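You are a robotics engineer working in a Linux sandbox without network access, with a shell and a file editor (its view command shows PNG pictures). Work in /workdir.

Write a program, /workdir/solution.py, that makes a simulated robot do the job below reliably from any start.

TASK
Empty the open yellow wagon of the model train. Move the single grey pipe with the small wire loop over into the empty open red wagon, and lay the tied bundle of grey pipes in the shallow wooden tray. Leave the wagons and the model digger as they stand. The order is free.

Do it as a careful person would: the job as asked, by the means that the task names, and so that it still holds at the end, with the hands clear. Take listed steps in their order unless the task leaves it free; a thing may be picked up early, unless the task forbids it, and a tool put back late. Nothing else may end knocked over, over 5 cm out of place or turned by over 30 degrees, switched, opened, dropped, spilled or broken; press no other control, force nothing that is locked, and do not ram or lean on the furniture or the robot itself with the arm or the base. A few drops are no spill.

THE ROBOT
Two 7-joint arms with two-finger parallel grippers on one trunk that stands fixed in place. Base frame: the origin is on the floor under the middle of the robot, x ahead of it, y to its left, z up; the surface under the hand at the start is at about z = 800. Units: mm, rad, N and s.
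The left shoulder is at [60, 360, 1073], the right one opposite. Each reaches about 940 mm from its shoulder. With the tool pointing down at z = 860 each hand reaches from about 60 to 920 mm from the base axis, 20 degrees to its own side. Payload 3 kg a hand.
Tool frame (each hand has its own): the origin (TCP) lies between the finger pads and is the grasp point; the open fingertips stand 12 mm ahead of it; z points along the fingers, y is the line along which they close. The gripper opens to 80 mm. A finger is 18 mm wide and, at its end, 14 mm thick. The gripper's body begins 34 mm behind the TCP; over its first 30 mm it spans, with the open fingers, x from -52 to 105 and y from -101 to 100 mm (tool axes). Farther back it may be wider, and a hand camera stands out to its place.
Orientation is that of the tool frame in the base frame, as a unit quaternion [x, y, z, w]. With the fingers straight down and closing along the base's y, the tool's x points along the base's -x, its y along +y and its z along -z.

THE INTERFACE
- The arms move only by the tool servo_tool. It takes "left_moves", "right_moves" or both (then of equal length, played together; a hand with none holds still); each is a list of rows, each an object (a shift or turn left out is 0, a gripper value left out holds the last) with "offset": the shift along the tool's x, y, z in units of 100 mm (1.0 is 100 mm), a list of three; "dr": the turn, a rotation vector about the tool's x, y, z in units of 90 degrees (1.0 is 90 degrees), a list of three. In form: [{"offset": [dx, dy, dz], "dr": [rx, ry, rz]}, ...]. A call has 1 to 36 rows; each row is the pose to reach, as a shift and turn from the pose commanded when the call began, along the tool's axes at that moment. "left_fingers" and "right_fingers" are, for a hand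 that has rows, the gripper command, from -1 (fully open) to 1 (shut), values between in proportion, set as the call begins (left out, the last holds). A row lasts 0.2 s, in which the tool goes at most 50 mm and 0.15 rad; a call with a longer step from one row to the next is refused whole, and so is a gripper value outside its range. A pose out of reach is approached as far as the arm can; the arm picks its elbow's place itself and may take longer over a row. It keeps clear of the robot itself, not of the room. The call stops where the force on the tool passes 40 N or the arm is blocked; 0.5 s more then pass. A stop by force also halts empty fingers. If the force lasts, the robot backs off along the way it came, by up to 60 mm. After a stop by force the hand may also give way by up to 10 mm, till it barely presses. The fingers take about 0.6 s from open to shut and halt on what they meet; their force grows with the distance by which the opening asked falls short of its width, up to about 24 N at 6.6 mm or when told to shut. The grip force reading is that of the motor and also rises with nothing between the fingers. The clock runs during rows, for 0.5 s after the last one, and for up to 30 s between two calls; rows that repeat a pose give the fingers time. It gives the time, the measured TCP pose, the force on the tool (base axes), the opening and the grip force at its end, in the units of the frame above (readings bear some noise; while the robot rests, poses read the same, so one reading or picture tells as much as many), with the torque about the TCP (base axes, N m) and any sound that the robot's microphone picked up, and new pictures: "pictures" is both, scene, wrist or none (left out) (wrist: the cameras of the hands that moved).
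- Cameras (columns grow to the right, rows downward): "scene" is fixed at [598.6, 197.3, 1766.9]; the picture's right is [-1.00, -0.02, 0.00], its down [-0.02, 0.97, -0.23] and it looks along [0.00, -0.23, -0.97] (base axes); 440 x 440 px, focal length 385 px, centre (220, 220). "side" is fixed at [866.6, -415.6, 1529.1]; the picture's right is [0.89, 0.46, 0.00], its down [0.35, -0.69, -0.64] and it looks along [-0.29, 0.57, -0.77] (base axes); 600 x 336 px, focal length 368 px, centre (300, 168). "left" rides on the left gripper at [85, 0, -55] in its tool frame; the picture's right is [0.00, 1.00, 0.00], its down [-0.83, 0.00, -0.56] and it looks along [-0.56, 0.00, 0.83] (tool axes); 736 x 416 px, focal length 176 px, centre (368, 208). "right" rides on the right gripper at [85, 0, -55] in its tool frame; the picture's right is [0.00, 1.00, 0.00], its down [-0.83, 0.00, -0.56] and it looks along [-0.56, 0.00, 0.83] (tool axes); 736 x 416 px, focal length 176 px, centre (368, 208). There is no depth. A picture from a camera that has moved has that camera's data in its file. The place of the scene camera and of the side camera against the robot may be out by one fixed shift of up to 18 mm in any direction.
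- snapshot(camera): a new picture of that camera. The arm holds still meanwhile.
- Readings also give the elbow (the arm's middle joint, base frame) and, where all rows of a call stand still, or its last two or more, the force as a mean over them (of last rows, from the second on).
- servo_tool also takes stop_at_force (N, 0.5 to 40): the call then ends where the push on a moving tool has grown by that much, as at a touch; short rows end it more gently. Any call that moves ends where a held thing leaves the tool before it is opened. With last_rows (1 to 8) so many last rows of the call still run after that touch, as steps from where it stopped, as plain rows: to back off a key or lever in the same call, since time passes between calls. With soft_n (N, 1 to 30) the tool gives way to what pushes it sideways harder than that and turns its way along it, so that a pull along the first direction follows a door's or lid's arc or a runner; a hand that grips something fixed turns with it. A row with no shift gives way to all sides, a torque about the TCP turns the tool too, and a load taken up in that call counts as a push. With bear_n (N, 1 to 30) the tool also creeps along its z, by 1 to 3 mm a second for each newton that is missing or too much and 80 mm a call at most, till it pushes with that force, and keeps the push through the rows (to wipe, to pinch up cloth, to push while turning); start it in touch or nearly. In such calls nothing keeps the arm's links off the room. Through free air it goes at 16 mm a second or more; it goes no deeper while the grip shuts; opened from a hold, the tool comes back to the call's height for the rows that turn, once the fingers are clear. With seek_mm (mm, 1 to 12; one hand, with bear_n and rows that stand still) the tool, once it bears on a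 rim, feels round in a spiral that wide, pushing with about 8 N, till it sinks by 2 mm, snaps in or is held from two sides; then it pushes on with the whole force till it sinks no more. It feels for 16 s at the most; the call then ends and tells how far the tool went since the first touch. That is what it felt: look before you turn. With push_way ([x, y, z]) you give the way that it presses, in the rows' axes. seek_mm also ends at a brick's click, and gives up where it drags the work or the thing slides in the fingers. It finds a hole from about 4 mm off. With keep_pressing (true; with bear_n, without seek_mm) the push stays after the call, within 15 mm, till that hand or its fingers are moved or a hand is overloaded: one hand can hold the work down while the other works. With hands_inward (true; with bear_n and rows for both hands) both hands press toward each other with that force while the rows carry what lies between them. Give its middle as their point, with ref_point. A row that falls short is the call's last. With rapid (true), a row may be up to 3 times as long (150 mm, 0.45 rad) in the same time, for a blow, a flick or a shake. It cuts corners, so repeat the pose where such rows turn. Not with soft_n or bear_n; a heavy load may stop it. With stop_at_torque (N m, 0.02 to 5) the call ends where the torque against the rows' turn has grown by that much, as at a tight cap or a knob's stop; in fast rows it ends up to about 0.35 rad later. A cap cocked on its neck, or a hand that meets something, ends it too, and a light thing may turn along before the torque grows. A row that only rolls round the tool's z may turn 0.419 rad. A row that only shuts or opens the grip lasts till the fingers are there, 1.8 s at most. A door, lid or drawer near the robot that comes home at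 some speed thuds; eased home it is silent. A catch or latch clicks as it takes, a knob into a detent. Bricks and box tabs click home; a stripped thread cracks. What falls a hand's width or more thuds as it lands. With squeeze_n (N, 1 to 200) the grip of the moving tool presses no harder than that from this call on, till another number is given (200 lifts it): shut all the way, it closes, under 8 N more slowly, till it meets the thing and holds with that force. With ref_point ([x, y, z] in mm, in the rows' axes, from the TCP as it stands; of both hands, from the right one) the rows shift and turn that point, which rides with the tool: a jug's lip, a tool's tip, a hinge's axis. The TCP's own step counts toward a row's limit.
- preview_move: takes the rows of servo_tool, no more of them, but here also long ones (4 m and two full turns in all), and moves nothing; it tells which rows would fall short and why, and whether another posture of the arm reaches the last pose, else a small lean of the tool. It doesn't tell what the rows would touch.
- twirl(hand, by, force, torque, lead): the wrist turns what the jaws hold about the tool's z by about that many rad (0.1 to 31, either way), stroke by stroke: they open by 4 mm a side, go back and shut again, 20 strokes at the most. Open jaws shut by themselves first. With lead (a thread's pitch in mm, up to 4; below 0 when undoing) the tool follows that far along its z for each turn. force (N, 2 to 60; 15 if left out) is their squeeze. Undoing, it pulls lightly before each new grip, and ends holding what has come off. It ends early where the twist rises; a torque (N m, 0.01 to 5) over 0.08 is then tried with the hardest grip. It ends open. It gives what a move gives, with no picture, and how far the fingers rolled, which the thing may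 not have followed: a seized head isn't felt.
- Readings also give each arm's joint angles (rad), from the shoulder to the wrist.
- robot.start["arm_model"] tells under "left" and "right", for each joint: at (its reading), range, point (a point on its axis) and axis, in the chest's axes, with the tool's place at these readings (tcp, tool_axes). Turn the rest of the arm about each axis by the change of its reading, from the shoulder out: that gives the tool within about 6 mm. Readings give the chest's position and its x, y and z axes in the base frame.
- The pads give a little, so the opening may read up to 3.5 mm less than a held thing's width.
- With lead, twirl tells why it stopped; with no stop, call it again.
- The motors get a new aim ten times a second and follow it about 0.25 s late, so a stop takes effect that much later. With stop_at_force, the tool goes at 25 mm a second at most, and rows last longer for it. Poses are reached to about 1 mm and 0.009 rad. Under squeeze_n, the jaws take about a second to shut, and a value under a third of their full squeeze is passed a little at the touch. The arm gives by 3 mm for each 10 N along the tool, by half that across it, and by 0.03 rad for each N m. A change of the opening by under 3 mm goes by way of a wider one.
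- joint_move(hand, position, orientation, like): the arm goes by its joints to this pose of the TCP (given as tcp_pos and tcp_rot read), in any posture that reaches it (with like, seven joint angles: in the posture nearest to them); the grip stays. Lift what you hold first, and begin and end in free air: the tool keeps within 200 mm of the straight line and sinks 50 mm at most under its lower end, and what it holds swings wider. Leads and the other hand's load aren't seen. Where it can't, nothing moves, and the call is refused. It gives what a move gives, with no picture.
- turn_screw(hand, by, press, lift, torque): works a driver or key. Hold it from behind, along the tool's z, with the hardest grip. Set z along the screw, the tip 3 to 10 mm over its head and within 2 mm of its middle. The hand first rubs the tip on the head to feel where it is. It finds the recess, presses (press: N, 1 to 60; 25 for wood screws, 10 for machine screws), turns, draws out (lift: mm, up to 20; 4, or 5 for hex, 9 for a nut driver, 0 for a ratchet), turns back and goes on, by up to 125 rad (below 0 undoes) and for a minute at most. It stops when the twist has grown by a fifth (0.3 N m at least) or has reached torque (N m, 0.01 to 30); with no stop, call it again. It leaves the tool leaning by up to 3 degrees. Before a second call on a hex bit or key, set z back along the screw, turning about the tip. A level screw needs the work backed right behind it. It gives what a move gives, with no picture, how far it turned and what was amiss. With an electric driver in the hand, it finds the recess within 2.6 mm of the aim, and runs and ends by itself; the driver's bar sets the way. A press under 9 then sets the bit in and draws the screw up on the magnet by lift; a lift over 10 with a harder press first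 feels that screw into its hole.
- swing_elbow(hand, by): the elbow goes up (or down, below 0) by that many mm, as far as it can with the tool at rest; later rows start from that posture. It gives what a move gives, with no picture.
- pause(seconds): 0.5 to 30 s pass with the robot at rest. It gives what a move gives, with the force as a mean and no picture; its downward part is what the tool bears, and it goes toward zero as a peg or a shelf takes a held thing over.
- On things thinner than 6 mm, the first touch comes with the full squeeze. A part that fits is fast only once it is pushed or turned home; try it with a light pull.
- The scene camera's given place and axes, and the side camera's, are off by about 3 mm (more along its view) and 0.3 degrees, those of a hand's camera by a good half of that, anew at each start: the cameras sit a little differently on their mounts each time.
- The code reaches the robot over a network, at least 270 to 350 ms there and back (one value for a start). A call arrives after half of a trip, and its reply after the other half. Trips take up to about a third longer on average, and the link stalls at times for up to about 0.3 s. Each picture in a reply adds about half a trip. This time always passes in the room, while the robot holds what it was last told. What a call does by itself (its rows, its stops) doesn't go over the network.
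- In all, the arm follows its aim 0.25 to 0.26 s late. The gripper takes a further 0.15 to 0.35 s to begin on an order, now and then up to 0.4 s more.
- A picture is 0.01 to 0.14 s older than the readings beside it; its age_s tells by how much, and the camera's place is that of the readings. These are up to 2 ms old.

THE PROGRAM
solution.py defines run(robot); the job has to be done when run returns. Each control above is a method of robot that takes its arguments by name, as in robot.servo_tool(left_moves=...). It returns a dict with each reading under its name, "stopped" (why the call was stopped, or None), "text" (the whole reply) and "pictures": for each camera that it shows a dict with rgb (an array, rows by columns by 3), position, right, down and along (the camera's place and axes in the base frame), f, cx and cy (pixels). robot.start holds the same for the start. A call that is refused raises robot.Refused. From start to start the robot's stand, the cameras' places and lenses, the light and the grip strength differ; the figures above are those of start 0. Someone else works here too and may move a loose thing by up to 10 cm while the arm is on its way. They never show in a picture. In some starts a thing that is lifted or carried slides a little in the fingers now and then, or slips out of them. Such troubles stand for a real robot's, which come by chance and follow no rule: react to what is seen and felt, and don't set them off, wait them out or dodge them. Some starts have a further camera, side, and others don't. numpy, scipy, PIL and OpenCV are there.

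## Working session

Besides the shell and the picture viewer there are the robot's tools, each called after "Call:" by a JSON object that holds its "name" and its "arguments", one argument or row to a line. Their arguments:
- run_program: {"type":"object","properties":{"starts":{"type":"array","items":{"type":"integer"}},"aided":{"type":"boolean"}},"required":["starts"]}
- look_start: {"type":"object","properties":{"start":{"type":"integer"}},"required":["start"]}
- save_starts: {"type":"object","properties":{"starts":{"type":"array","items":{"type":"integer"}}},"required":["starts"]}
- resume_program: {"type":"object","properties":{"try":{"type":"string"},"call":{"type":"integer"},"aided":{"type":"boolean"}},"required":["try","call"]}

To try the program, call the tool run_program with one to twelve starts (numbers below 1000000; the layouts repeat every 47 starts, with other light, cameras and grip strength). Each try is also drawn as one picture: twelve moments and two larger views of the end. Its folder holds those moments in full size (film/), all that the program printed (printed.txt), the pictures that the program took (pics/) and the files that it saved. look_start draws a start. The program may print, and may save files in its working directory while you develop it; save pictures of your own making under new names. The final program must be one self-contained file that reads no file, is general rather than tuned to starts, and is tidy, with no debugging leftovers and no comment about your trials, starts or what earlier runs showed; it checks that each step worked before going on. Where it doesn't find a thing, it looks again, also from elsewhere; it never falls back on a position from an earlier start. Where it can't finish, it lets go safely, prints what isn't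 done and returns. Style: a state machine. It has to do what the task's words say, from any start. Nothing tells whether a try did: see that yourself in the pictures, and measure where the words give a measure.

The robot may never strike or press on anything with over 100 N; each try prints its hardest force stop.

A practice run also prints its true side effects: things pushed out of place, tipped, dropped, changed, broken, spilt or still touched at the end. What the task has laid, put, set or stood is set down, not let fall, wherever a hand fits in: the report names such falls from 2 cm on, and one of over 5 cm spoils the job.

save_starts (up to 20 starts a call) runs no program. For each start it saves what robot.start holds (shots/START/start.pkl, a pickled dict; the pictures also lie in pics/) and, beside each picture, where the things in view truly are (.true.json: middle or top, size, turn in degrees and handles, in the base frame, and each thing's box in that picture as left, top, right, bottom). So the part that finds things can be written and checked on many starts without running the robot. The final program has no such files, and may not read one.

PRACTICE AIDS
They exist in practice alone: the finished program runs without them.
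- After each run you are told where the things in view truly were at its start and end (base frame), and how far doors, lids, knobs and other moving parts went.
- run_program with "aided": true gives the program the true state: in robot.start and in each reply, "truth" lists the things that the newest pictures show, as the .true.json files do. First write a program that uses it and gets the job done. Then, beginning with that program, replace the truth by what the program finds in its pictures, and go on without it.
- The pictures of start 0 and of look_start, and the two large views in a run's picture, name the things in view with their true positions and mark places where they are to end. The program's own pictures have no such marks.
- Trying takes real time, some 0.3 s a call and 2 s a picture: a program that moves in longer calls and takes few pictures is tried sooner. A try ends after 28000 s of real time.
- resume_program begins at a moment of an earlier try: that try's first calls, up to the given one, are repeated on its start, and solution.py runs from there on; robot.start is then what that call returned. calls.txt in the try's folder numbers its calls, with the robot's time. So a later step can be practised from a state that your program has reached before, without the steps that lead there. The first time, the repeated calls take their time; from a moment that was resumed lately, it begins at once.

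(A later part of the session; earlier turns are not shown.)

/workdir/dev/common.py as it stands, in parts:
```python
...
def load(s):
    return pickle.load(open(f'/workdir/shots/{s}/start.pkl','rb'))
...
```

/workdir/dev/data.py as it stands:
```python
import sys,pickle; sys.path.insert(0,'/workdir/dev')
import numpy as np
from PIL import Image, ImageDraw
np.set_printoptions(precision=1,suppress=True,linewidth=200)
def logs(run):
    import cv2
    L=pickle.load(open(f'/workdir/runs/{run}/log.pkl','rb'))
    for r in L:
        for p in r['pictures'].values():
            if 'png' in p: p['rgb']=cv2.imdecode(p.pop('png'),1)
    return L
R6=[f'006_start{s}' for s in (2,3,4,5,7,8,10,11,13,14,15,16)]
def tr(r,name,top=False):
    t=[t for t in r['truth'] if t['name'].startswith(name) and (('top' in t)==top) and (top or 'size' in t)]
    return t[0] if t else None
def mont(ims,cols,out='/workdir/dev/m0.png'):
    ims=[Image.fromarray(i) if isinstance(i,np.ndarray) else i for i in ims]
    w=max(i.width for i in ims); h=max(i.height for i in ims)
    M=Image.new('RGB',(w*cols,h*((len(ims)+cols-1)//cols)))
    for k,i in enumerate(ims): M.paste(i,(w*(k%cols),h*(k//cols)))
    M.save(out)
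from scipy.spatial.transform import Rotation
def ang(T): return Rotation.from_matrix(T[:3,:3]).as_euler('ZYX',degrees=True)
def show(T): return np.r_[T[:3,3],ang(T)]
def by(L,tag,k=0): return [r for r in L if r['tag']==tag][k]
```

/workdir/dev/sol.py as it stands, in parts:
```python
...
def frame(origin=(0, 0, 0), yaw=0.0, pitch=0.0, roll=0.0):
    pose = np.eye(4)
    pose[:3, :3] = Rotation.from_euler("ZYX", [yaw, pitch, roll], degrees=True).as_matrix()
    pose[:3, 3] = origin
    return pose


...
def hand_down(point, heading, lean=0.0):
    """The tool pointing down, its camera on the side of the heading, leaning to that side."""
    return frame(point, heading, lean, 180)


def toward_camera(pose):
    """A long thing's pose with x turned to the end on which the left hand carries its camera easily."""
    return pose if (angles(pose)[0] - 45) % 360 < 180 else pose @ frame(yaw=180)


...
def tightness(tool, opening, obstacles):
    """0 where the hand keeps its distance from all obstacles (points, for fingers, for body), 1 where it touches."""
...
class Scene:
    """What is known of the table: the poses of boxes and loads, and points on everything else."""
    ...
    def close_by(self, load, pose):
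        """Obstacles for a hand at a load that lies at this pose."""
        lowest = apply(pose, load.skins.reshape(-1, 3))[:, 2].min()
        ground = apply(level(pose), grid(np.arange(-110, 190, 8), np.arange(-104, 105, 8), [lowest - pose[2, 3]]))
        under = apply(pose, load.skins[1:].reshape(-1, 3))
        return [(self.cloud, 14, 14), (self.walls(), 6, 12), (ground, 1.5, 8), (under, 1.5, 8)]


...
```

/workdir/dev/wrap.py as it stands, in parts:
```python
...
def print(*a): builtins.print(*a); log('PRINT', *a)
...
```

Call:
{"name": "run_program", "arguments": {
  "starts": [40,41,42],
  "aided": true
}}

```text
start 40: the program ran to its end; ended at 286 s after 91 calls; force stops 0; side effects: none; picture: runs/022_start40/film.png
truly, at the start (base frame, mm): pipe with the small wire loop middle [663.0, 195.0, 871.0], turned -90.0 degrees; red wagon bed top [644.0, -126.0, 852.0], turned -90.0 degrees; tied bundle of pipes middle [627.0, 183.0, 872.0], turned -90.0 degrees; pipe tray top [400.0, -150.0, 803.0], turned -90.0 degrees; bucket link middle [670.0, -110.0, 1012.0], turned to 0.0 degrees (shut 0.0, open 80.0); lifting hook middle [658.0, -107.0, 983.0], turned to -0.0 degrees (shut 0.0, open 70.0); bucket rocker middle [682.0, -113.0, 1019.0], turned to -0.0 degrees (shut 0.0, open 80.0); servo push rod middle [700.0, -132.0, 1043.0], turned to 0.0 degrees (shut 0.0, open 80.0); digger coupler middle [677.0, -111.0, 996.0], turned to -0.0 degrees (shut 0.0, open 22.0); brown digger bucket middle [681.0, -113.0, 969.0], turned -117.0 degrees; digger stick middle [721.0, -123.0, 1053.0], turned to -0.0 degrees (shut 0.0, open 28.0); model yard hut middle [741.0, 214.0, 875.0], turned -90.0 degrees; stick push rod middle [756.0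, -130.0, 1073.0], turned to 0.0 degrees (shut 0.0, open 80.0); stick servo horn middle [754.0, -131.0, 1048.0], turned to -0.0 degrees (shut 0.0, open 80.0); yellow wagon middle [644.0, 178.0, 840.0], turned -90.0 degrees; digger boom middle [767.0, -134.0, 991.0], turned to 20.0 degrees (shut 0.0, open 24.0)
truly, at the end (base frame, mm): pipe with the small wire loop middle [662.0, 195.0, 871.0], turned -90.0 degrees; red wagon bed top [644.0, -126.0, 852.0], turned -90.0 degrees; tied bundle of pipes middle [567.0, 143.0, 820.0], turned -87.0 degrees; pipe tray top [400.0, -150.0, 803.0], turned -90.0 degrees; yellow wagon middle [644.0, 178.0, 840.0], turned -90.0 degrees; yellow wagon first wheelset middle [644.0, 62.0, 823.0], turned to 1.1 degrees (shut 0.0, open 360.0); yellow wagon coupling loop middle [644.0, 31.0, 833.0], turned to -0.0 degrees (shut 0.0, open 50.0); lifting hook middle [658.0, -107.0, 983.0], turned to -0.0 degrees (shut 0.0, open 70.0); bucket link middle [670.0, -110.0, 1012.0], turned to 0.0 degrees (shut 0.0, open 80.0); bucket rocker middle [682.0, -113.0, 1019.0], turned to -0.0 degrees (shut 0.0, open 80.0); digger coupler middle [677.0, -111.0, 996.0], turned to -0.0 degrees (shut 0.0, open 22.0); brown digger bucket middle [681.0, -113.0, 969.0], turned -117.0 degrees; red wagon fourth wheelset middle [644.0, -12.0, 823.0], turned to 0.0 degrees (shut 0.0, open 360.0); model yard hut middle [741.0, 214.0, 875.0], turned -90.0 degrees; servo push rod middle [700.0, -132.0, 1043.0], turned to 0.0 degrees (shut 0.0, open 80.0); digger stick middle [721.0, -123.0, 1053.0], turned to -0.0 degrees (shut 0.0, open 28.0)
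truly, parts that move: bucket link turns from 0 (shut) to 80 (open) degrees: 0 at the start, 0 to 0 on the way, 0 at the end; lifting hook turns from 0 (shut) to 70 (open) degrees: -0 at the start, -0 to -0 on the way, -0 at the end; bucket rocker turns from 0 (shut) to 80 (open) degrees: -0 at the start, -0 to -0 on the way, -0 at the end; servo push rod turns from 0 (shut) to 80 (open) degrees: 0 at the start, 0 to 0 on the way, 0 at the end; digger coupler turns from 0 (shut) to 22 (open) degrees: -0 at the start, -0 to -0 on the way, -0 at the end; digger stick turns from 0 (shut) to 28 (open) degrees: -0 at the start, -0 to -0 on the way, -0 at the end; stick push rod turns from 0 (shut) to 80 (open) degrees: 0 at the start, 0 to 0 on the way, 0 at the end; stick servo horn turns from 0 (shut) to 80 (open) degrees: -0 at the start, -0 to -0 on the way, -0 at the end
Trouble: the tied bundle slipped out of the fingers.
Not done: the tied bundle; the hand has no room to grip it.
Trouble: the left hand did not get where it was sent.
Trouble: the left hand did not get where it was sent.
Trouble: the left hand did not get where it was sent.
Trouble: the left hand did not get where it was sent.
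Trouble: the left hand did not get where it was sent.
Trouble: the left hand did not get where it was sent.
Trouble: the left hand did not get where it was sent.
Trouble: the left hand did not get where it was sent.
Trouble: the left hand did not get where it was sent.
Not done: the looped pipe is not known to lie in the red wagon.

start 41: the program ran to its end; ended at 232 s after 107 calls; force stops 0; side effects: none; picture: runs/022_start41/film.png
truly, at the start (base frame, mm): pipe with the small wire loop middle [713.0, 195.0, 871.0], turned -90.0 degrees; red wagon bed top [694.0, -126.0, 852.0], turned -90.0 degrees; tied bundle of pipes middle [677.0, 183.0, 872.0], turned -90.0 degrees; pipe tray top [450.0, -150.0, 803.0], turned -90.0 degrees; bucket link middle [720.0, -110.0, 1012.0], turned to 0.0 degrees (shut 0.0, open 80.0); servo push rod middle [750.0, -132.0, 1043.0], turned to 0.0 degrees (shut 0.0, open 80.0); bucket rocker middle [732.0, -113.0, 1019.0], turned to -0.0 degrees (shut 0.0, open 80.0); lifting hook middle [708.0, -107.0, 983.0], turned to -0.0 degrees (shut 0.0, open 70.0); digger coupler middle [727.0, -111.0, 996.0], turned to -0.0 degrees (shut 0.0, open 22.0); digger stick middle [771.0, -123.0, 1053.0], turned to -0.0 degrees (shut 0.0, open 28.0); brown digger bucket middle [731.0, -113.0, 969.0], turned -117.0 degrees; stick push rod middle [806.0, -130.0, 1073.0], turned to 0.0 degrees (shut 0.0, open 80.0); digger boom middle [817.0, -134.0, 991.0], turned to 20.0 degrees (shut 0.0, open 24.0); red wagon middle [694.0, -125.0, 840.0], turned -90.0 degrees; red wagon second wheelset middle [694.0, -188.0, 823.0], turned to 0.0 degrees (shut 0.0, open 360.0); red wagon coupling loop middle [694.0, -272.0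, 833.0], turned to -0.0 degrees (shut 0.0, open 50.0)
truly, at the end (base frame, mm): pipe with the small wire loop middle [690.0, -116.0, 869.0], turned -90.0 degrees; red wagon bed top [694.0, -126.0, 852.0], turned -90.0 degrees; tied bundle of pipes middle [452.0, -148.0, 824.0], turned -90.0 degrees; pipe tray top [450.0, -150.0, 803.0], turned -90.0 degrees; yellow wagon middle [694.0, 178.0, 840.0], turned -90.0 degrees; yellow wagon first wheelset middle [694.0, 63.0, 823.0], turned to -0.7 degrees (shut 0.0, open 360.0); yellow wagon coupling loop middle [694.0, 32.0, 833.0], turned to -0.0 degrees (shut 0.0, open 50.0); bucket link middle [720.0, -110.0, 1012.0], turned to 0.0 degrees (shut 0.0, open 80.0); bucket rocker middle [732.0, -113.0, 1019.0], turned to -0.0 degrees (shut 0.0, open 80.0); digger coupler middle [727.0, -111.0, 996.0], turned to -0.0 degrees (shut 0.0, open 22.0); brown digger bucket middle [731.0, -113.0, 969.0], turned -117.0 degrees; red wagon fourth wheelset middle [694.0, -12.0, 823.0], turned to 0.3 degrees (shut 0.0, open 360.0); servo push rod middle [750.0, -132.0, 1043.0], turned to 0.0 degrees (shut 0.0, open 80.0); model yard hut middle [791.0, 214.0, 875.0], turned -90.0 degrees; pipe tray middle [450.0, -150.0, 810.0], turned -90.0 degrees; digger stick middle [771.0, -123.0, 1053.0], turned to -0.0 degrees (shut 0.0, open 28.0)
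truly, parts that move: bucket link turns from 0 (shut) to 80 (open) degrees: 0 at the start, 0 to 0 on the way, 0 at the end; servo push rod turns from 0 (shut) to 80 (open) degrees: 0 at the start, 0 to 0 on the way, 0 at the end; bucket rocker turns from 0 (shut) to 80 (open) degrees: -0 at the start, -0 to -0 on the way, -0 at the end; lifting hook turns from 0 (shut) to 70 (open) degrees: -0 at the start, -0 to -0 on the way, -0 at the end; digger coupler turns from 0 (shut) to 22 (open) degrees: -0 at the start, -0 to -0 on the way, -0 at the end; digger stick turns from 0 (shut) to 28 (open) degrees: -0 at the start, -0 to -0 on the way, -0 at the end; stick push rod turns from 0 (shut) to 80 (open) degrees: 0 at the start, 0 to 0 on the way, 0 at the end; digger boom turns from 0 (shut) to 24 (open) degrees: 20 at the start, 20 to 20 on the way, 20 at the end

start 42: the program ran to its end; ended at 236 s after 107 calls; force stops 0; side effects: none; picture: runs/022_start42/film.png
truly, at the start (base frame, mm): pipe with the small wire loop middle [663.0, 195.0, 871.0], turned -90.0 degrees; red wagon bed top [644.0, -126.0, 852.0], turned -90.0 degrees; tied bundle of pipes middle [627.0, 183.0, 872.0], turned -90.0 degrees; pipe tray top [400.0, -150.0, 803.0], turned -90.0 degrees; lifting hook middle [658.0, -107.0, 983.0], turned to -0.0 degrees (shut 0.0, open 70.0); bucket link middle [670.0, -110.0, 1012.0], turned to 0.0 degrees (shut 0.0, open 80.0); digger coupler middle [677.0, -111.0, 996.0], turned to -0.0 degrees (shut 0.0, open 22.0); brown digger bucket middle [681.0, -113.0, 969.0], turned -117.0 degrees; bucket rocker middle [682.0, -113.0, 1019.0], turned to -0.0 degrees (shut 0.0, open 80.0); servo push rod middle [700.0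, -132.0, 1043.0], turned to 0.0 degrees (shut 0.0, open 80.0); digger stick middle [721.0, -123.0, 1053.0], turned to -0.0 degrees (shut 0.0, open 28.0); red wagon middle [644.0, -125.0, 840.0], turned -90.0 degrees; stick servo horn middle [754.0, -131.0, 1048.0], turned to -0.0 degrees (shut 0.0, open 80.0); digger boom middle [767.0, -134.0, 991.0], turned to 20.0 degrees (shut 0.0, open 24.0); stick push rod middle [756.0, -130.0, 1073.0], turned to 0.0 degrees (shut 0.0, open 80.0); red wagon coupling loop middle [644.0, -271.0, 833.0], turned to -0.0 degrees (shut 0.0, open 50.0)
truly, at the end (base frame, mm): pipe with the small wire loop middle [636.0, -116.0, 871.0], turned -89.0 degrees; red wagon bed top [644.0, -127.0, 852.0], turned -90.0 degrees; tied bundle of pipes middle [400.0, -162.0, 824.0], turned -90.0 degrees; pipe tray top [400.0, -150.0, 803.0], turned -90.0 degrees; yellow wagon middle [644.0, 178.0, 840.0], turned -90.0 degrees; yellow wagon first wheelset middle [644.0, 63.0, 823.0], turned to -0.8 degrees (shut 0.0, open 360.0); yellow wagon coupling loop middle [644.0, 32.0, 833.0], turned to -0.0 degrees (shut 0.0, open 50.0); bucket link middle [670.0, -110.0, 1012.0], turned to 0.0 degrees (shut 0.0, open 80.0); bucket rocker middle [682.0, -113.0, 1019.0], turned to -0.0 degrees (shut 0.0, open 80.0); digger coupler middle [677.0, -111.0, 996.0], turned to -0.0 degrees (shut 0.0, open 22.0); brown digger bucket middle [681.0, -113.0, 969.0], turned -117.0 degrees; red wagon fourth wheelset middle [644.0, -13.0, 823.0], turned to 2.2 degrees (shut 0.0, open 360.0); model yard hut middle [741.0, 214.0, 875.0], turned -90.0 degrees; servo push rod middle [700.0, -132.0, 1043.0], turned to 0.0 degrees (shut 0.0, open 80.0); digger stick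 middle [721.0, -123.0, 1053.0], turned to -0.0 degrees (shut 0.0, open 28.0); green locomotive middle [644.0, -669.0, 871.0], turned -90.0 degrees
truly, parts that move: lifting hook turns from 0 (shut) to 70 (open) degrees: -0 at the start, -0 to -0 on the way, -0 at the end; bucket link turns from 0 (shut) to 80 (open) degrees: 0 at the start, 0 to 0 on the way, 0 at the end; digger coupler turns from 0 (shut) to 22 (open) degrees: -0 at the start, -0 to -0 on the way, -0 at the end; bucket rocker turns from 0 (shut) to 80 (open) degrees: -0 at the start, -0 to -0 on the way, -0 at the end; servo push rod turns from 0 (shut) to 80 (open) degrees: 0 at the start, 0 to 0 on the way, 0 at the end; digger stick turns from 0 (shut) to 28 (open) degrees: -0 at the start, -0 to -0 on the way, -0 at the end; stick servo horn turns from 0 (shut) to 80 (open) degrees: -0 at the start, -0 to -0 on the way, -0 at the end; digger boom turns from 0 (shut) to 24 (open) degrees: 20 at the start, 20 to 20 on the way, 20 at the end
```

```bash
cd /workdir && sed -n 36,175p runs/022_start40/out.txt | grep -v " look " | cut -c1-230
```

```text
    find_box wood [ 400.6 -150.2  -89.4] 0.78 0.78
   KNOWN yel[643.9 173.7 -89.5] red[ 644.4 -128.7  -88.4] woo[ 400.6 -150.2  -89.4]
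LOCATE tied bundle
  22 move t54.2 [ 606.3  173.   987.2   90.4   -0.1 -179.8] o80.0 g0.1 F[0.2, -0.5, -0.1] 
  24 move t57.2 [ 681.6  174.   985.8   90.4   -0.2 -179.7] o80.0 g0.0 F[-0.6, 0.5, -0.5] 
    find_box yellow [644.2 175.9 -89.6] 0.43 0.23
    find_load [626.9 183.4 884.  -89.8  -1.4  -1.3] 1.28 1.28 1.28 0.75 0.75 0.62
   KNOWN yel[644.3 175.9 -89.6] red[ 644.4 -128.7  -88.4] woo[ 400.6 -150.2  -89.4] tie[626.9 183.4 882.  -89.8  -1.2   0. ]
APPROACH tied bundle
  26 move t68.5 [628.5 183.5 933.   90.4   1.  179.8] o35.8 g0.1 F[-0.1, 0.0, -0.3] 
   GRASP [  0.   0.   6.   0.   0. 180.] spot [0. 0.] way [626.9 184.5 933. ] [626.9 183.9 904.6] [626.9 183.6 888. ]
   SPOILED TRAY [ 341.6 -202.1  803.   -71.7    0.     0. ]
GRIP tied bundle
  28 moveG t72.3 [ 626.4  183.5  904.6   89.8    1.4 -179.9] o35.8 g0.1 F[-0.5, 0.4, 0.4] 
  29 moveG t73.7 [ 626.9  184.6  904.7   90.4    1.4 -179.9] o35.8 g0.1 F[0.5, 1.3, 0.3] 
  30 moveG t75.5 [626.5 183.7 889.   90.4   1.  179.8] o35.8 g0.0 F[0.9, -0.3, 0.0] 
  31 moveG t76.8 [ 627.5  183.3  888.2   89.8    1.5 -179.8] o35.8 g0.2 F[-0.4, 1.0, -0.1] 
  32 moveG t78.3 [627.5 183.3 888.2  90.3   1.1 179.8] o35.8 g0.1 F[-0.5, -0.1, 0.8] 
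  33 move t80.4 [627.5 183.2 888.3  90.3   1.1 179.8] o19.7 g33.6 F[1.1, -0.1, 0.4] 
CARRY tied bundle
  34 move t82.7 [627.6 184.  921.3  90.3   1.1 179.8] o19.7 g33.8 F[0.7, 0.2, -1.2] 
      TRUTH tied bundle of pipes [628.0, 184.0, 905.0] -90.0 0
CARRY tied bundle
  36 move t85.8 [ 592.   157.1  920.3   92.1   -0.1 -179.9] o19.7 g33.9 F[0.2, -0.4, -0.5] 
      TRUTH tied bundle of pipes [592.0, 158.0, 904.0] -88.0 1
CARRY tied bundle
  38 move t89.2 [ 539.6  118.3  920.3   95.1    0.  -180. ] o0.0 g26.5 F[0.1, -0.1, 0.8] stopped in row 4 (left hand): the held thing left the tool; the commanded pose is now the measured one
      TRUTH tied bundle of pipes [567.0, 143.0, 820.0] -87.0 0
PRINT Trouble: the tied bundle slipped out of the fingers.
RECOVER tied bundle
CHOOSE tied bundle
   KNOWN yel[644.3 175.9 -89.6] red[ 644.4 -128.7  -88.4] woo[ 341.6 -202.1  -71.7] tie[539.6 118.3 914.4  95.1   0.    0. ]
LOCATE tied bundle
  40 move t92.4 [ 577.1  122.8 1050.5   95.     0.1  179.9] o79.9 g0.1 F[0.9, -0.1, 0.1] 
  42 move t95.3 [ 501.9  114.9 1047.    95.3    0.   180. ] o79.9 g0.1 F[0.8, 0.8, 0.3] 
    find_box yellow [644.  172.7 -89.5] 0.60 0.60
    find_load [566.1 142.  832.8 -87.1  -1.8  -2.9] 0.98 0.98 0.98 0.83 0.46 0.44
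   KNOWN yel[644.  172.6 -89.6] red[ 644.4 -128.7  -88.4] woo[ 341.6 -202.1  -71.7] tie[566.1 142.  830.8 -87.1  -1.8  -2.9]
APPROACH tied bundle
SCAN tied bundle
  44 move t128.5 [ 441.4 -130.5 1060.9 -179.6   24.8 -179.9] o79.9 g0.1 F[-0.4, -0.2, -0.6] 
  46 move t131.3 [ 439.5  -77.7 1060.   179.8   25.  -179.8] o79.9 g0.1 F[0.1, -0.9, 0.0] 
  48 move t134.3 [ 438.3  -29.1 1058.9 -179.8   25.  -179.9] o79.9 g0.1 F[-0.4, 0.5, 0.1] 
  50 move t137.0 [ 439.7   22.9 1061.2 -179.8   25.  -179.9] o79.9 g0.0 F[0.1, 0.9, -0.6] 
  52 move t139.8 [ 439.7   70.9 1061.   179.9   25.4  179.8] o79.9 g0.1 F[0.8, 1.2, 0.2] 
  54 move t142.7 [ 439.4  121.3 1061.   180.    24.6  179.9] o79.9 g0.1 F[-0.2, -0.3, 0.5] 
  56 move t145.6 [ 438.7  173.5 1059.5 -179.9   25.1 -179.8] o79.9 g0.2 F[0.0, 0.0, -0.1] 
   CLOUD 2957
CHOOSE tied bundle
   KNOWN yel[644.  172.6 -89.6] red[ 644.4 -128.7  -88.4] woo[ 341.6 -202.1  -71.7] tie[566.1 142.  830.8 -87.1  -1.8  -2.9]
LOCATE tied bundle
  58 move t160.8 [ 527.5  140.2  966.    93.2   -0.1 -179.9] o79.9 g0.0 F[0.3, 0.1, 0.0] 
  60 move t163.6 [ 604.4  143.7  967.6   92.7   -0.1 -179.8] o79.9 g0.0 F[-0.2, -0.2, 0.3] 
    find_box yellow [643.8 172.4 -89.8] 0.49 0.34
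    find_load [566.7 143.2 833.8 -86.3  -0.8  -0.7] 0.94 0.94 0.94 0.56 0.51 0.49
   KNOWN yel[643.8 172.1 -90. ] red[ 644.4 -128.7  -88.4] woo[ 341.6 -202.1  -71.7] tie[566.7 143.2 831.8 -86.3  -0.8  -0.7]
APPROACH tied bundle
SCAN tied bundle
  62 move t197.2 [ 453.3 -129.3 1059.   179.9   25.2 -179.9] o79.9 g0.0 F[-0.2, -1.4, 1.0] 
  64 move t200.1 [ 453.1  -79.9 1058.9 -179.9   25.   179.9] o79.9 g0.2 F[-0.3, -0.1, 0.2] 
  66 move t203.1 [ 454.   -28.5 1060.1 -179.9   25.   179.9] o79.9 g0.0 F[0.6, 0.0, -0.1] 
  68 move t205.8 [ 454.6   22.9 1059.9 -179.9   25.   179.9] o79.9 g0.0 F[0.8, -0.3, 0.8] 
  70 move t208.7 [ 454.    72.  1059.5  180.    25.   179.9] o79.9 g0.0 F[0.1, -0.8, 0.5] 
  72 move t211.6 [ 454.4  121.8 1059.5 -179.6   25.1 -179.5] o79.9 g0.0 F[0.4, 0.3, -0.1] 
  74 move t214.3 [ 454.3  171.3 1060.1  179.9   25.   179.8] o79.9 g0.1 F[0.5, -0.8, -0.3] 
   CLOUD 2858
CHOOSE tied bundle
   KNOWN yel[643.8 172.1 -90. ] red[ 644.4 -128.7  -88.4] woo[ 341.6 -202.1  -71.7] tie[566.7 143.2 831.8 -86.3  -0.8  -0.7]
LOCATE tied bundle
  76 move t230.3 [ 527.2  142.5  968.4   93.7    0.1 -179.9] o79.9 g0.1 F[0.0, 0.2, 1.1] 
  78 move t233.2 [ 605.2  146.4  965.7   93.7    0.1 -179.9] o79.9 g0.1 F[-0.8, 0.4, 0.4] 
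    find_box yellow [643.7 171.7 -89.9] 0.50 0.34
    find_load [566.8 142.9 833.2 -86.4  -1.2  -1.2] 0.95 0.95 0.95 0.57 0.50 0.49
   KNOWN yel[643.8 171.7 -89.9] red[ 644.4 -128.7  -88.4] woo[ 341.6 -202.1  -71.7] tie[566.8 142.9 831.2 -86.4  -1.2  -1.2]
APPROACH tied bundle
PRINT Not done: the tied bundle; the hand has no room to grip it.
CHOOSE tied bundle
  80 move t265.9 [ 678.2    3.8  984.8   91.6   -0.2 -179.8] o79.9 g0.1 F[0.3, 1.0, -0.8] 
  82 move t270.4 [ 501.6  -95.7 1007.1   91.6    0.1 -179.8] o79.9 g0.1 F[0.3, -0.1, 0.6] 
PRINT Trouble: the left hand did not get where it was sent.
RECOVER looped pipe
CHOOSE looped pipe
  83 move t271.8 [ 502.6  -96.8 1007.2   92.3    0.2 -179.8] o79.9 g0.1 F[1.0, 0.2, 0.3] 
PRINT Trouble: the left hand did not get where it was sent.
RECOVER looped pipe
CHOOSE looped pipe
  84 move t273.3 [ 502.7  -96.7 1007.3   92.3    0.2 -179.8] o79.9 g0.0 F[0.2, 1.2, -0.4] 
PRINT Trouble: the left hand did not get where it was sent.
RECOVER looped pipe
CHOOSE looped pipe
  85 move t274.8 [ 502.7  -96.7 1007.3   92.3    0.2 -179.8] o79.9 g0.1 F[0.2, 0.4, 0.1] 
PRINT Trouble: the left hand did not get where it was sent.
RECOVER looped pipe
CHOOSE looped pipe
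  86 move t276.2 [ 502.7  -96.7 1007.3   92.3    0.2 -179.8] o79.9 g0.1 F[-0.3, -0.3, -1.2] 
PRINT Trouble: the left hand did not get where it was sent.
RECOVER looped pipe
CHOOSE looped pipe
  87 move t277.7 [ 502.7  -96.7 1007.3   92.3    0.2 -179.8] o79.9 g0.1 F[-0.6, 0.5, 0.1] 
PRINT Trouble: the left hand did not get where it was sent.
RECOVER looped pipe
CHOOSE looped pipe
  88 move t279.1 [ 502.7  -96.7 1007.3   92.3    0.2 -179.8] o79.9 g0.1 F[-0.5, 0.6, -0.5] 
PRINT Trouble: the left hand did not get where it was sent.
RECOVER looped pipe
CHOOSE looped pipe
  89 move t280.5 [ 502.7  -96.7 1007.3   92.3    0.2 -179.8] o79.9 g0.0 F[0.0, 0.4, 0.4] 
PRINT Trouble: the left hand did not get where it was sent.
RECOVER looped pipe
CHOOSE looped pipe
  90 move t281.9 [ 502.7  -96.7 1007.3   92.3    0.2 -179.8] o79.9 g0.1 F[-0.4, -0.1, -0.3] 
PRINT Trouble: the left hand did not get where it was sent.
RECOVER looped pipe
```

View /workdir/runs/022_start40/film.png

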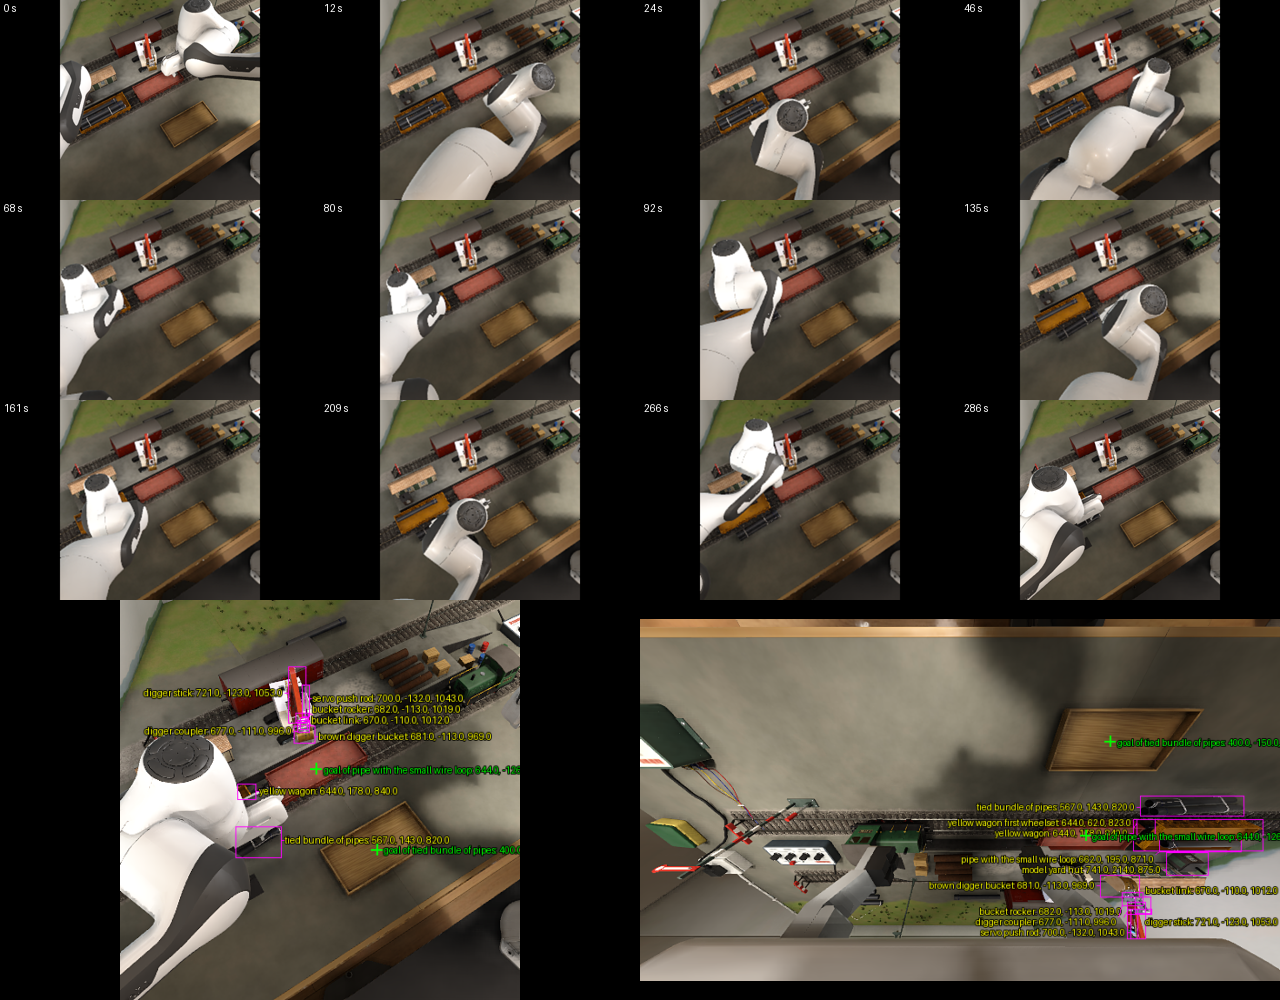

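```bash
cd /workdir/dev && cat t17.py | head -30; sed -n 78,90p ../runs/022_start40/calls.txt | cut -c1-250; cat > t26.py <<'E'
from data import *
import sol as S
L=logs('022_start40')
for r in L: print(r['n'],r['tag'],np.round(r['left_tcp_pos']),r['left_joint angles'],np.round(r['left_elbow']))
print(L[-1]['right_elbow'],L[-1]['right_tcp_pos'])
E
python3 t26.py; python3 - <<'E'
import pickle,glob
f=glob.glob('/workdir/shots/*/start.pkl')[0]; s=pickle.load(open(f,'rb'))
print([j['range'] for j in s['arm_model']['left']['joints']] if 'joints' in s['arm_model']['left'] else s['arm_model']['left'])
E
```

```text
from data import *
from sol import *
import re,time
def scene_of(run,upto='APPROACH looped'):
    T=open(f'/workdir/runs/{run}/out.txt').read().split('\n'); sc=Scene()
    for l in T:
        if l.startswith(upto): break
        if 'KNOWN' in l: kn=l
    for k,m in dict(yel=YELLOW,red=RED,woo=TRAY,tie=BUNDLE,loo=PIPE).items():
        a=re.search(k+r'\[([^\]]*)\]',kn)
        if not a: continue
        a=np.array(a.group(1).split(),float)
        sc.poses[m]=frame((a[0],a[1],TABLE+m.bed),a[2]) if len(a)==3 else frame(a[:3],*a[3:])
    sc.cloud=np.load(f'/workdir/runs/{run}/cloud.npy')
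    return sc
if __name__=='__main__':
  ims=[]
  for run in sys.argv[1:]:
    sc=scene_of(run); c=sc.cloud; R=sc.poses[RED][:3,3]
    bed=toward_camera(sc.poses[RED]); rest=frame((0,0,10.5)); out=''
    for aside in (0,8):
        tool=bed@frame((11,aside,0))@rest@hand_down((78,0,6),0,14)
        for rise in (0,30):
            t=shifted(tool,(0,0,rise)); p=apply(inv(t),c); g=[gap(BODY,q[None]) for q in p]; k=np.argmin(g)
            out+=' %.1f %s'%(g[k],c[k]-R+[744,-76,852])
    print(run,out)
    im=np.zeros((500,450,3),np.uint8)
    for p in (c-R+[744,-76,852])[np.argsort(-c[:,2])]:
        col=cv2.applyColorMap(np.uint8([[np.clip((p[2]-860)/240*255,0,255)]]),cv2.COLORMAP_JET)[0,0][::-1].tolist()
        cv2.circle(im,(int(250-p[1]*1),int(1050-p[0])),2,col,-1)
78 233.2 s servo_tool
79 234.4 s servo_tool
80 265.9 s servo_tool
81 267.2 s servo_tool
82 270.4 s servo_tool
83 271.8 s servo_tool
84 273.3 s servo_tool
85 274.8 s servo_tool
86 276.2 s servo_tool
87 277.7 s servo_tool
88 279.1 s servo_tool
89 280.5 s servo_tool
90 281.9 s servo_tool
3 survey [ 451.  150. 1099.] [0.236, -0.346, 0.236, 2.354, 0.087, 1.126, 0.421] [  24.  347. 1397.]
5 scan [ 454. -128. 1059.] [0.386, 0.171, 0.6, 1.991, -0.625, 0.85, 1.354] [ 151.  271. 1373.]
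7 scan [ 453.  -80. 1061.] [0.328, 0.031, 0.583, 2.145, -0.534, 0.764, 1.264] [ 119.  292. 1388.]
9 scan [ 454.  -26. 1060.] [0.293, -0.11, 0.529, 2.307, -0.421, 0.665, 1.122] [  84.  312. 1392.]
11 scan [ 456.   22. 1060.] [0.284, -0.215, 0.468, 2.424, -0.356, 0.616, 1.021] [  54.  321. 1396.]
13 scan [ 452.   73. 1060.] [0.297, -0.328, 0.38, 2.545, -0.278, 0.583, 0.888] [  22.  341. 1396.]
15 scan [ 454.  122. 1061.] [0.302, -0.414, 0.283, 2.639, -0.232, 0.545, 0.763] [   1.  352. 1395.]
17 scan [ 454.  174. 1060.] [0.291, -0.499, 0.188, 2.73, -0.22, 0.52, 0.646] [ -20.  368. 1389.]
19 choose [ 442. -153.  939.] [0.637, 0.436, 0.323, 1.85, -0.175, 0.88, -0.522] [ 207.  217. 1328.]
21 choose [ 366. -152.  939.] [0.679, 0.323, 0.367, 2.026, -0.157, 0.815, -0.426] [ 176.  230. 1349.]
23 locate [606. 173. 987.] [0.202, 0.183, 0.133, 2.061, -0.031, 0.902, -1.211] [ 193.  324. 1371.]
25 locate [681. 174. 986.] [0.188, 0.386, 0.115, 1.766, -0.052, 0.995, -1.239] [ 251.  315. 1334.]
27 approach [629. 183. 933.] [0.175, 0.307, 0.127, 2.042, -0.031, 0.785, -1.244] [ 230.  319. 1351.]
35 carry [628. 184. 921.] [0.209, 0.323, 0.091, 2.053, -0.019, 0.759, -1.255] [ 234.  316. 1347.]
37 carry [592. 157. 920.] [0.262, 0.269, 0.105, 2.138, -0.04, 0.742, -1.143] [ 218.  308. 1356.]
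39 carry [540. 118. 920.] [0.326, 0.187, 0.141, 2.258, -0.042, 0.698, -0.986] [ 186.  305. 1367.]
41 locate [ 577.  123. 1050.] [0.297, 0.082, 0.136, 2.023, -0.014, 1.037, -1.044] [ 157.  319. 1381.]
43 locate [ 502.  115. 1047.] [0.33, -0.099, 0.173, 2.25, 0.021, 0.991, -0.991] [ 105.  331. 1397.]
45 scan [ 441. -130. 1061.] [0.525, 0.141, 0.473, 2.009, -0.583, 0.843, 1.349] [ 144.  270. 1374.]
47 scan [ 439.  -78. 1060.] [0.475, -0.002, 0.447, 2.185, -0.513, 0.749, 1.26] [ 109.  296. 1390.]
49 scan [ 438.  -29. 1059.] [0.449, -0.124, 0.407, 2.327, -0.447, 0.686, 1.176] [  78.  315. 1395.]
51 scan [ 440.   23. 1061.] [0.435, -0.243, 0.34, 2.456, -0.38, 0.634, 1.059] [  46.  336. 1397.]
53 scan [ 440.   71. 1061.] [0.428, -0.346, 0.272, 2.567, -0.346, 0.593, 0.956] [  19.  355. 1397.]
55 scan [ 439.  121. 1061.] [0.428, -0.443, 0.18, 2.665, -0.304, 0.576, 0.831] [  -4.  370. 1393.]
57 scan [ 439.  173. 1060.] [0.407, -0.539, 0.087, 2.761, -0.298, 0.546, 0.717] [ -25.  391. 1385.]
59 locate [528. 140. 965.] [0.745, 0.052, -0.307, 2.302, 0.021, 0.792, -1.089] [ 146.  316. 1385.]
61 locate [604. 144. 968.] [0.738, 0.248, -0.375, 2.046, 0.117, 0.871, -1.223] [ 192.  279. 1362.]
63 scan [ 454. -129. 1059.] [1.199, 0.145, -0.248, 2.007, -0.459, 0.784, 1.25] [ 125.  252. 1377.]
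65 scan [ 453.  -80. 1059.] [1.169, 0.03, -0.265, 2.15, -0.499, 0.749, 1.239] [ 114.  285. 1388.]
67 scan [ 454.  -28. 1060.] [1.126, -0.089, -0.284, 2.286, -0.543, 0.716, 1.215] [ 102.  323. 1396.]
69 scan [ 454.   23. 1060.] [1.161, -0.206, -0.389, 2.405, -0.609, 0.696, 1.196] [  94.  360. 1398.]
71 scan [ 454.   72. 1060.] [1.098, -0.318, -0.41, 2.51, -0.66, 0.682, 1.157] [  77.  398. 1397.]
73 scan [ 454.  122. 1060.] [1.056, -0.435, -0.468, 2.606, -0.721, 0.67, 1.112] [  58.  435. 1392.]
75 scan [ 454.  171. 1060.] [0.979, -0.538, -0.497, 2.676, -0.759, 0.686, 1.033] [  37.  464. 1384.]
77 locate [527. 142. 968.] [2.217, -0.206, -1.768, 2.299, -0.276, 0.82, -0.871] [ 171.  377. 1379.]
79 locate [605. 146. 966.] [2.515, -0.454, -2.07, 2.03, -0.494, 0.942, -0.801] [ 244.  402. 1341.]
81 choose [678.   4. 985.] [2.861, -1.115, -1.799, 1.365, -1.075, 1.466, -0.541] [ 362.  368. 1195.]
[-66.0, -395.4, 1370.6] [401.4, -480.7, 1099.4]
{'at': [0.06196, 0.04625, 0.05707, 2.10783, -0.00314, 0.98751, 0.12043], 'range': [[-2.86234, 2.86234], [-1.72788, 1.72788], [-2.86234, 2.86234], [0.10472, 3.03687], [-2.86234, 2.86234], [-0.57596, 3.12414], [-3.64774, 2.07694]], 'point': [[60.0, 360.0, 0.0], [60.0, 360.0, 0.0], [74.6, 359.1, 315.7], [156.4, 349.3, 311.9], [519.7, 305.5, 169.2], [519.7, 305.5, 169.2], [607.1, 294.9, 62.2]], 'axis': [[0.0, 0.0, -1.0], [0.062, 0.9981, 0.0], [-0.0462, 0.0029, -0.9989], [0.1188, 0.9929, -0.0026], [-0.8286, 0.1006, 0.5508], [0.1205, 0.9927, 0.0], [0.0, 0.0, 1.0]], 'slides': [False, False, False, False, False, False, False], 'tcp': [607.1, 294.9, -37.8], 'tool_axes': [[-1.0, 0.0003, 0.0], [0.0003, 1.0, 0.0], [0.0, 0.0, -1.0]]}
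```

```bash
cd /workdir/dev && cat > t27.py <<'E'
from data import *
import sol as S
from numpy.linalg import inv,norm
sc=S.Scene(); sc.cloud=np.load('../runs/022_start40/cloud.npy')
sc.poses={S.YELLOW:S.frame((643.8,171.7,852),-89.9),S.RED:S.frame((644.4,-128.7,852),-88.4),S.TRAY:S.frame((341.6,-202.1,803),-71.7),S.BUNDLE:S.frame((566.8,142.9,831.2),-86.4,-1.2,-1.2)}
pose=S.toward_camera(sc.poses[S.BUNDLE]); here=sc.close_by(S.BUNDLE,pose)
for roll in (0,-6,6,-12,12,-18,18):
  for depth in (6,7.5):
    hold=S.frame(roll=roll)@S.hand_down((0,0,depth),0,0); g=pose@hold
    bed=S.toward_camera(sc.poses[S.TRAY]); rest=S.frame((0,0,30)); there=sc.close_by(S.BUNDLE,bed@rest)
    print(roll,depth,[round(S.tightness(g,36,[o]),2) for o in here],[round(S.tightness(g,0,[o]),2) for o in here],'lay',[round(S.tightness(bed@rest@hold,36,[o]),2) for o in there])
c=sc.cloud; print(c[(c[:,0]<700)&(np.abs(c[:,1]-143)<120)])
E
python3 t27.py
```

```text
0 6 [0.0, np.float64(1.94), 0.0, 0.0] [0.0, np.float64(0.68), 0.0, 0.0] lay [0.0, 0.0, 0.0, 0.0]
0 7.5 [0.0, np.float64(1.85), 0.0, 0.0] [0.0, np.float64(0.68), 0.0, 0.0] lay [0.0, 0.0, 0.0, 0.0]
-6 6 [0.0, np.float64(1.81), 0.0, 0.0] [0.0, np.float64(0.23), 0.0, np.float64(0.17)] lay [0.0, 0.0, 0.0, 0.0]
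-6 7.5 [0.0, np.float64(2.05), 0.0, 0.0] [0.0, np.float64(0.14), 0.0, 0.0] lay [0.0, 0.0, 0.0, 0.0]
6 6 [0.0, np.float64(1.38), 0.0, 0.0] [0.0, np.float64(1.23), 0.0, np.float64(0.17)] lay [0.0, 0.0, 0.0, 0.0]
6 7.5 [0.0, np.float64(1.38), 0.0, 0.0] [0.0, np.float64(1.23), 0.0, 0.0] lay [0.0, 0.0, 0.0, 0.0]
-12 6 [0.0, np.float64(1.87), 0.0, np.float64(0.87)] [0.0, 0.0, 0.0, np.float64(1.05)] lay [0.0, 0.0, 0.0, np.float64(0.87)]
-12 7.5 [0.0, np.float64(1.87), 0.0, 0.0] [0.0, 0.0, 0.0, np.float64(0.05)] lay [0.0, 0.0, 0.0, 0.0]
12 6 [0.0, np.float64(1.19), 0.0, np.float64(0.87)] [0.0, np.float64(1.56), 0.0, np.float64(1.05)] lay [0.0, 0.0, 0.0, np.float64(0.87)]
12 7.5 [0.0, np.float64(1.07), 0.0, 0.0] [0.0, np.float64(1.64), 0.0, np.float64(0.05)] lay [0.0, 0.0, 0.0, 0.0]
-18 6 [0.0, np.float64(1.51), 0.0, np.float64(1.49)] [0.0, 0.0, 0.0, np.float64(1.29)] lay [0.0, 0.0, 0.0, np.float64(1.49)]
-18 7.5 [0.0, np.float64(1.27), 0.0, np.float64(1.16)] [0.0, 0.0, 0.0, np.float64(0.98)] lay [0.0, 0.0, 0.0, np.float64(1.16)]
18 6 [0.0, np.float64(1.43), 0.0, np.float64(1.49)] [0.0, np.float64(2.06), 0.0, np.float64(1.29)] lay [0.0, 0.0, 0.0, np.float64(1.49)]
18 7.5 [0.0, np.float64(1.31), 0.0, np.float64(1.16)] [0.0, np.float64(1.84), 0.0, np.float64(0.98)] lay [0.0, 0.0, 0.0, np.float64(1.16)]
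[]
```

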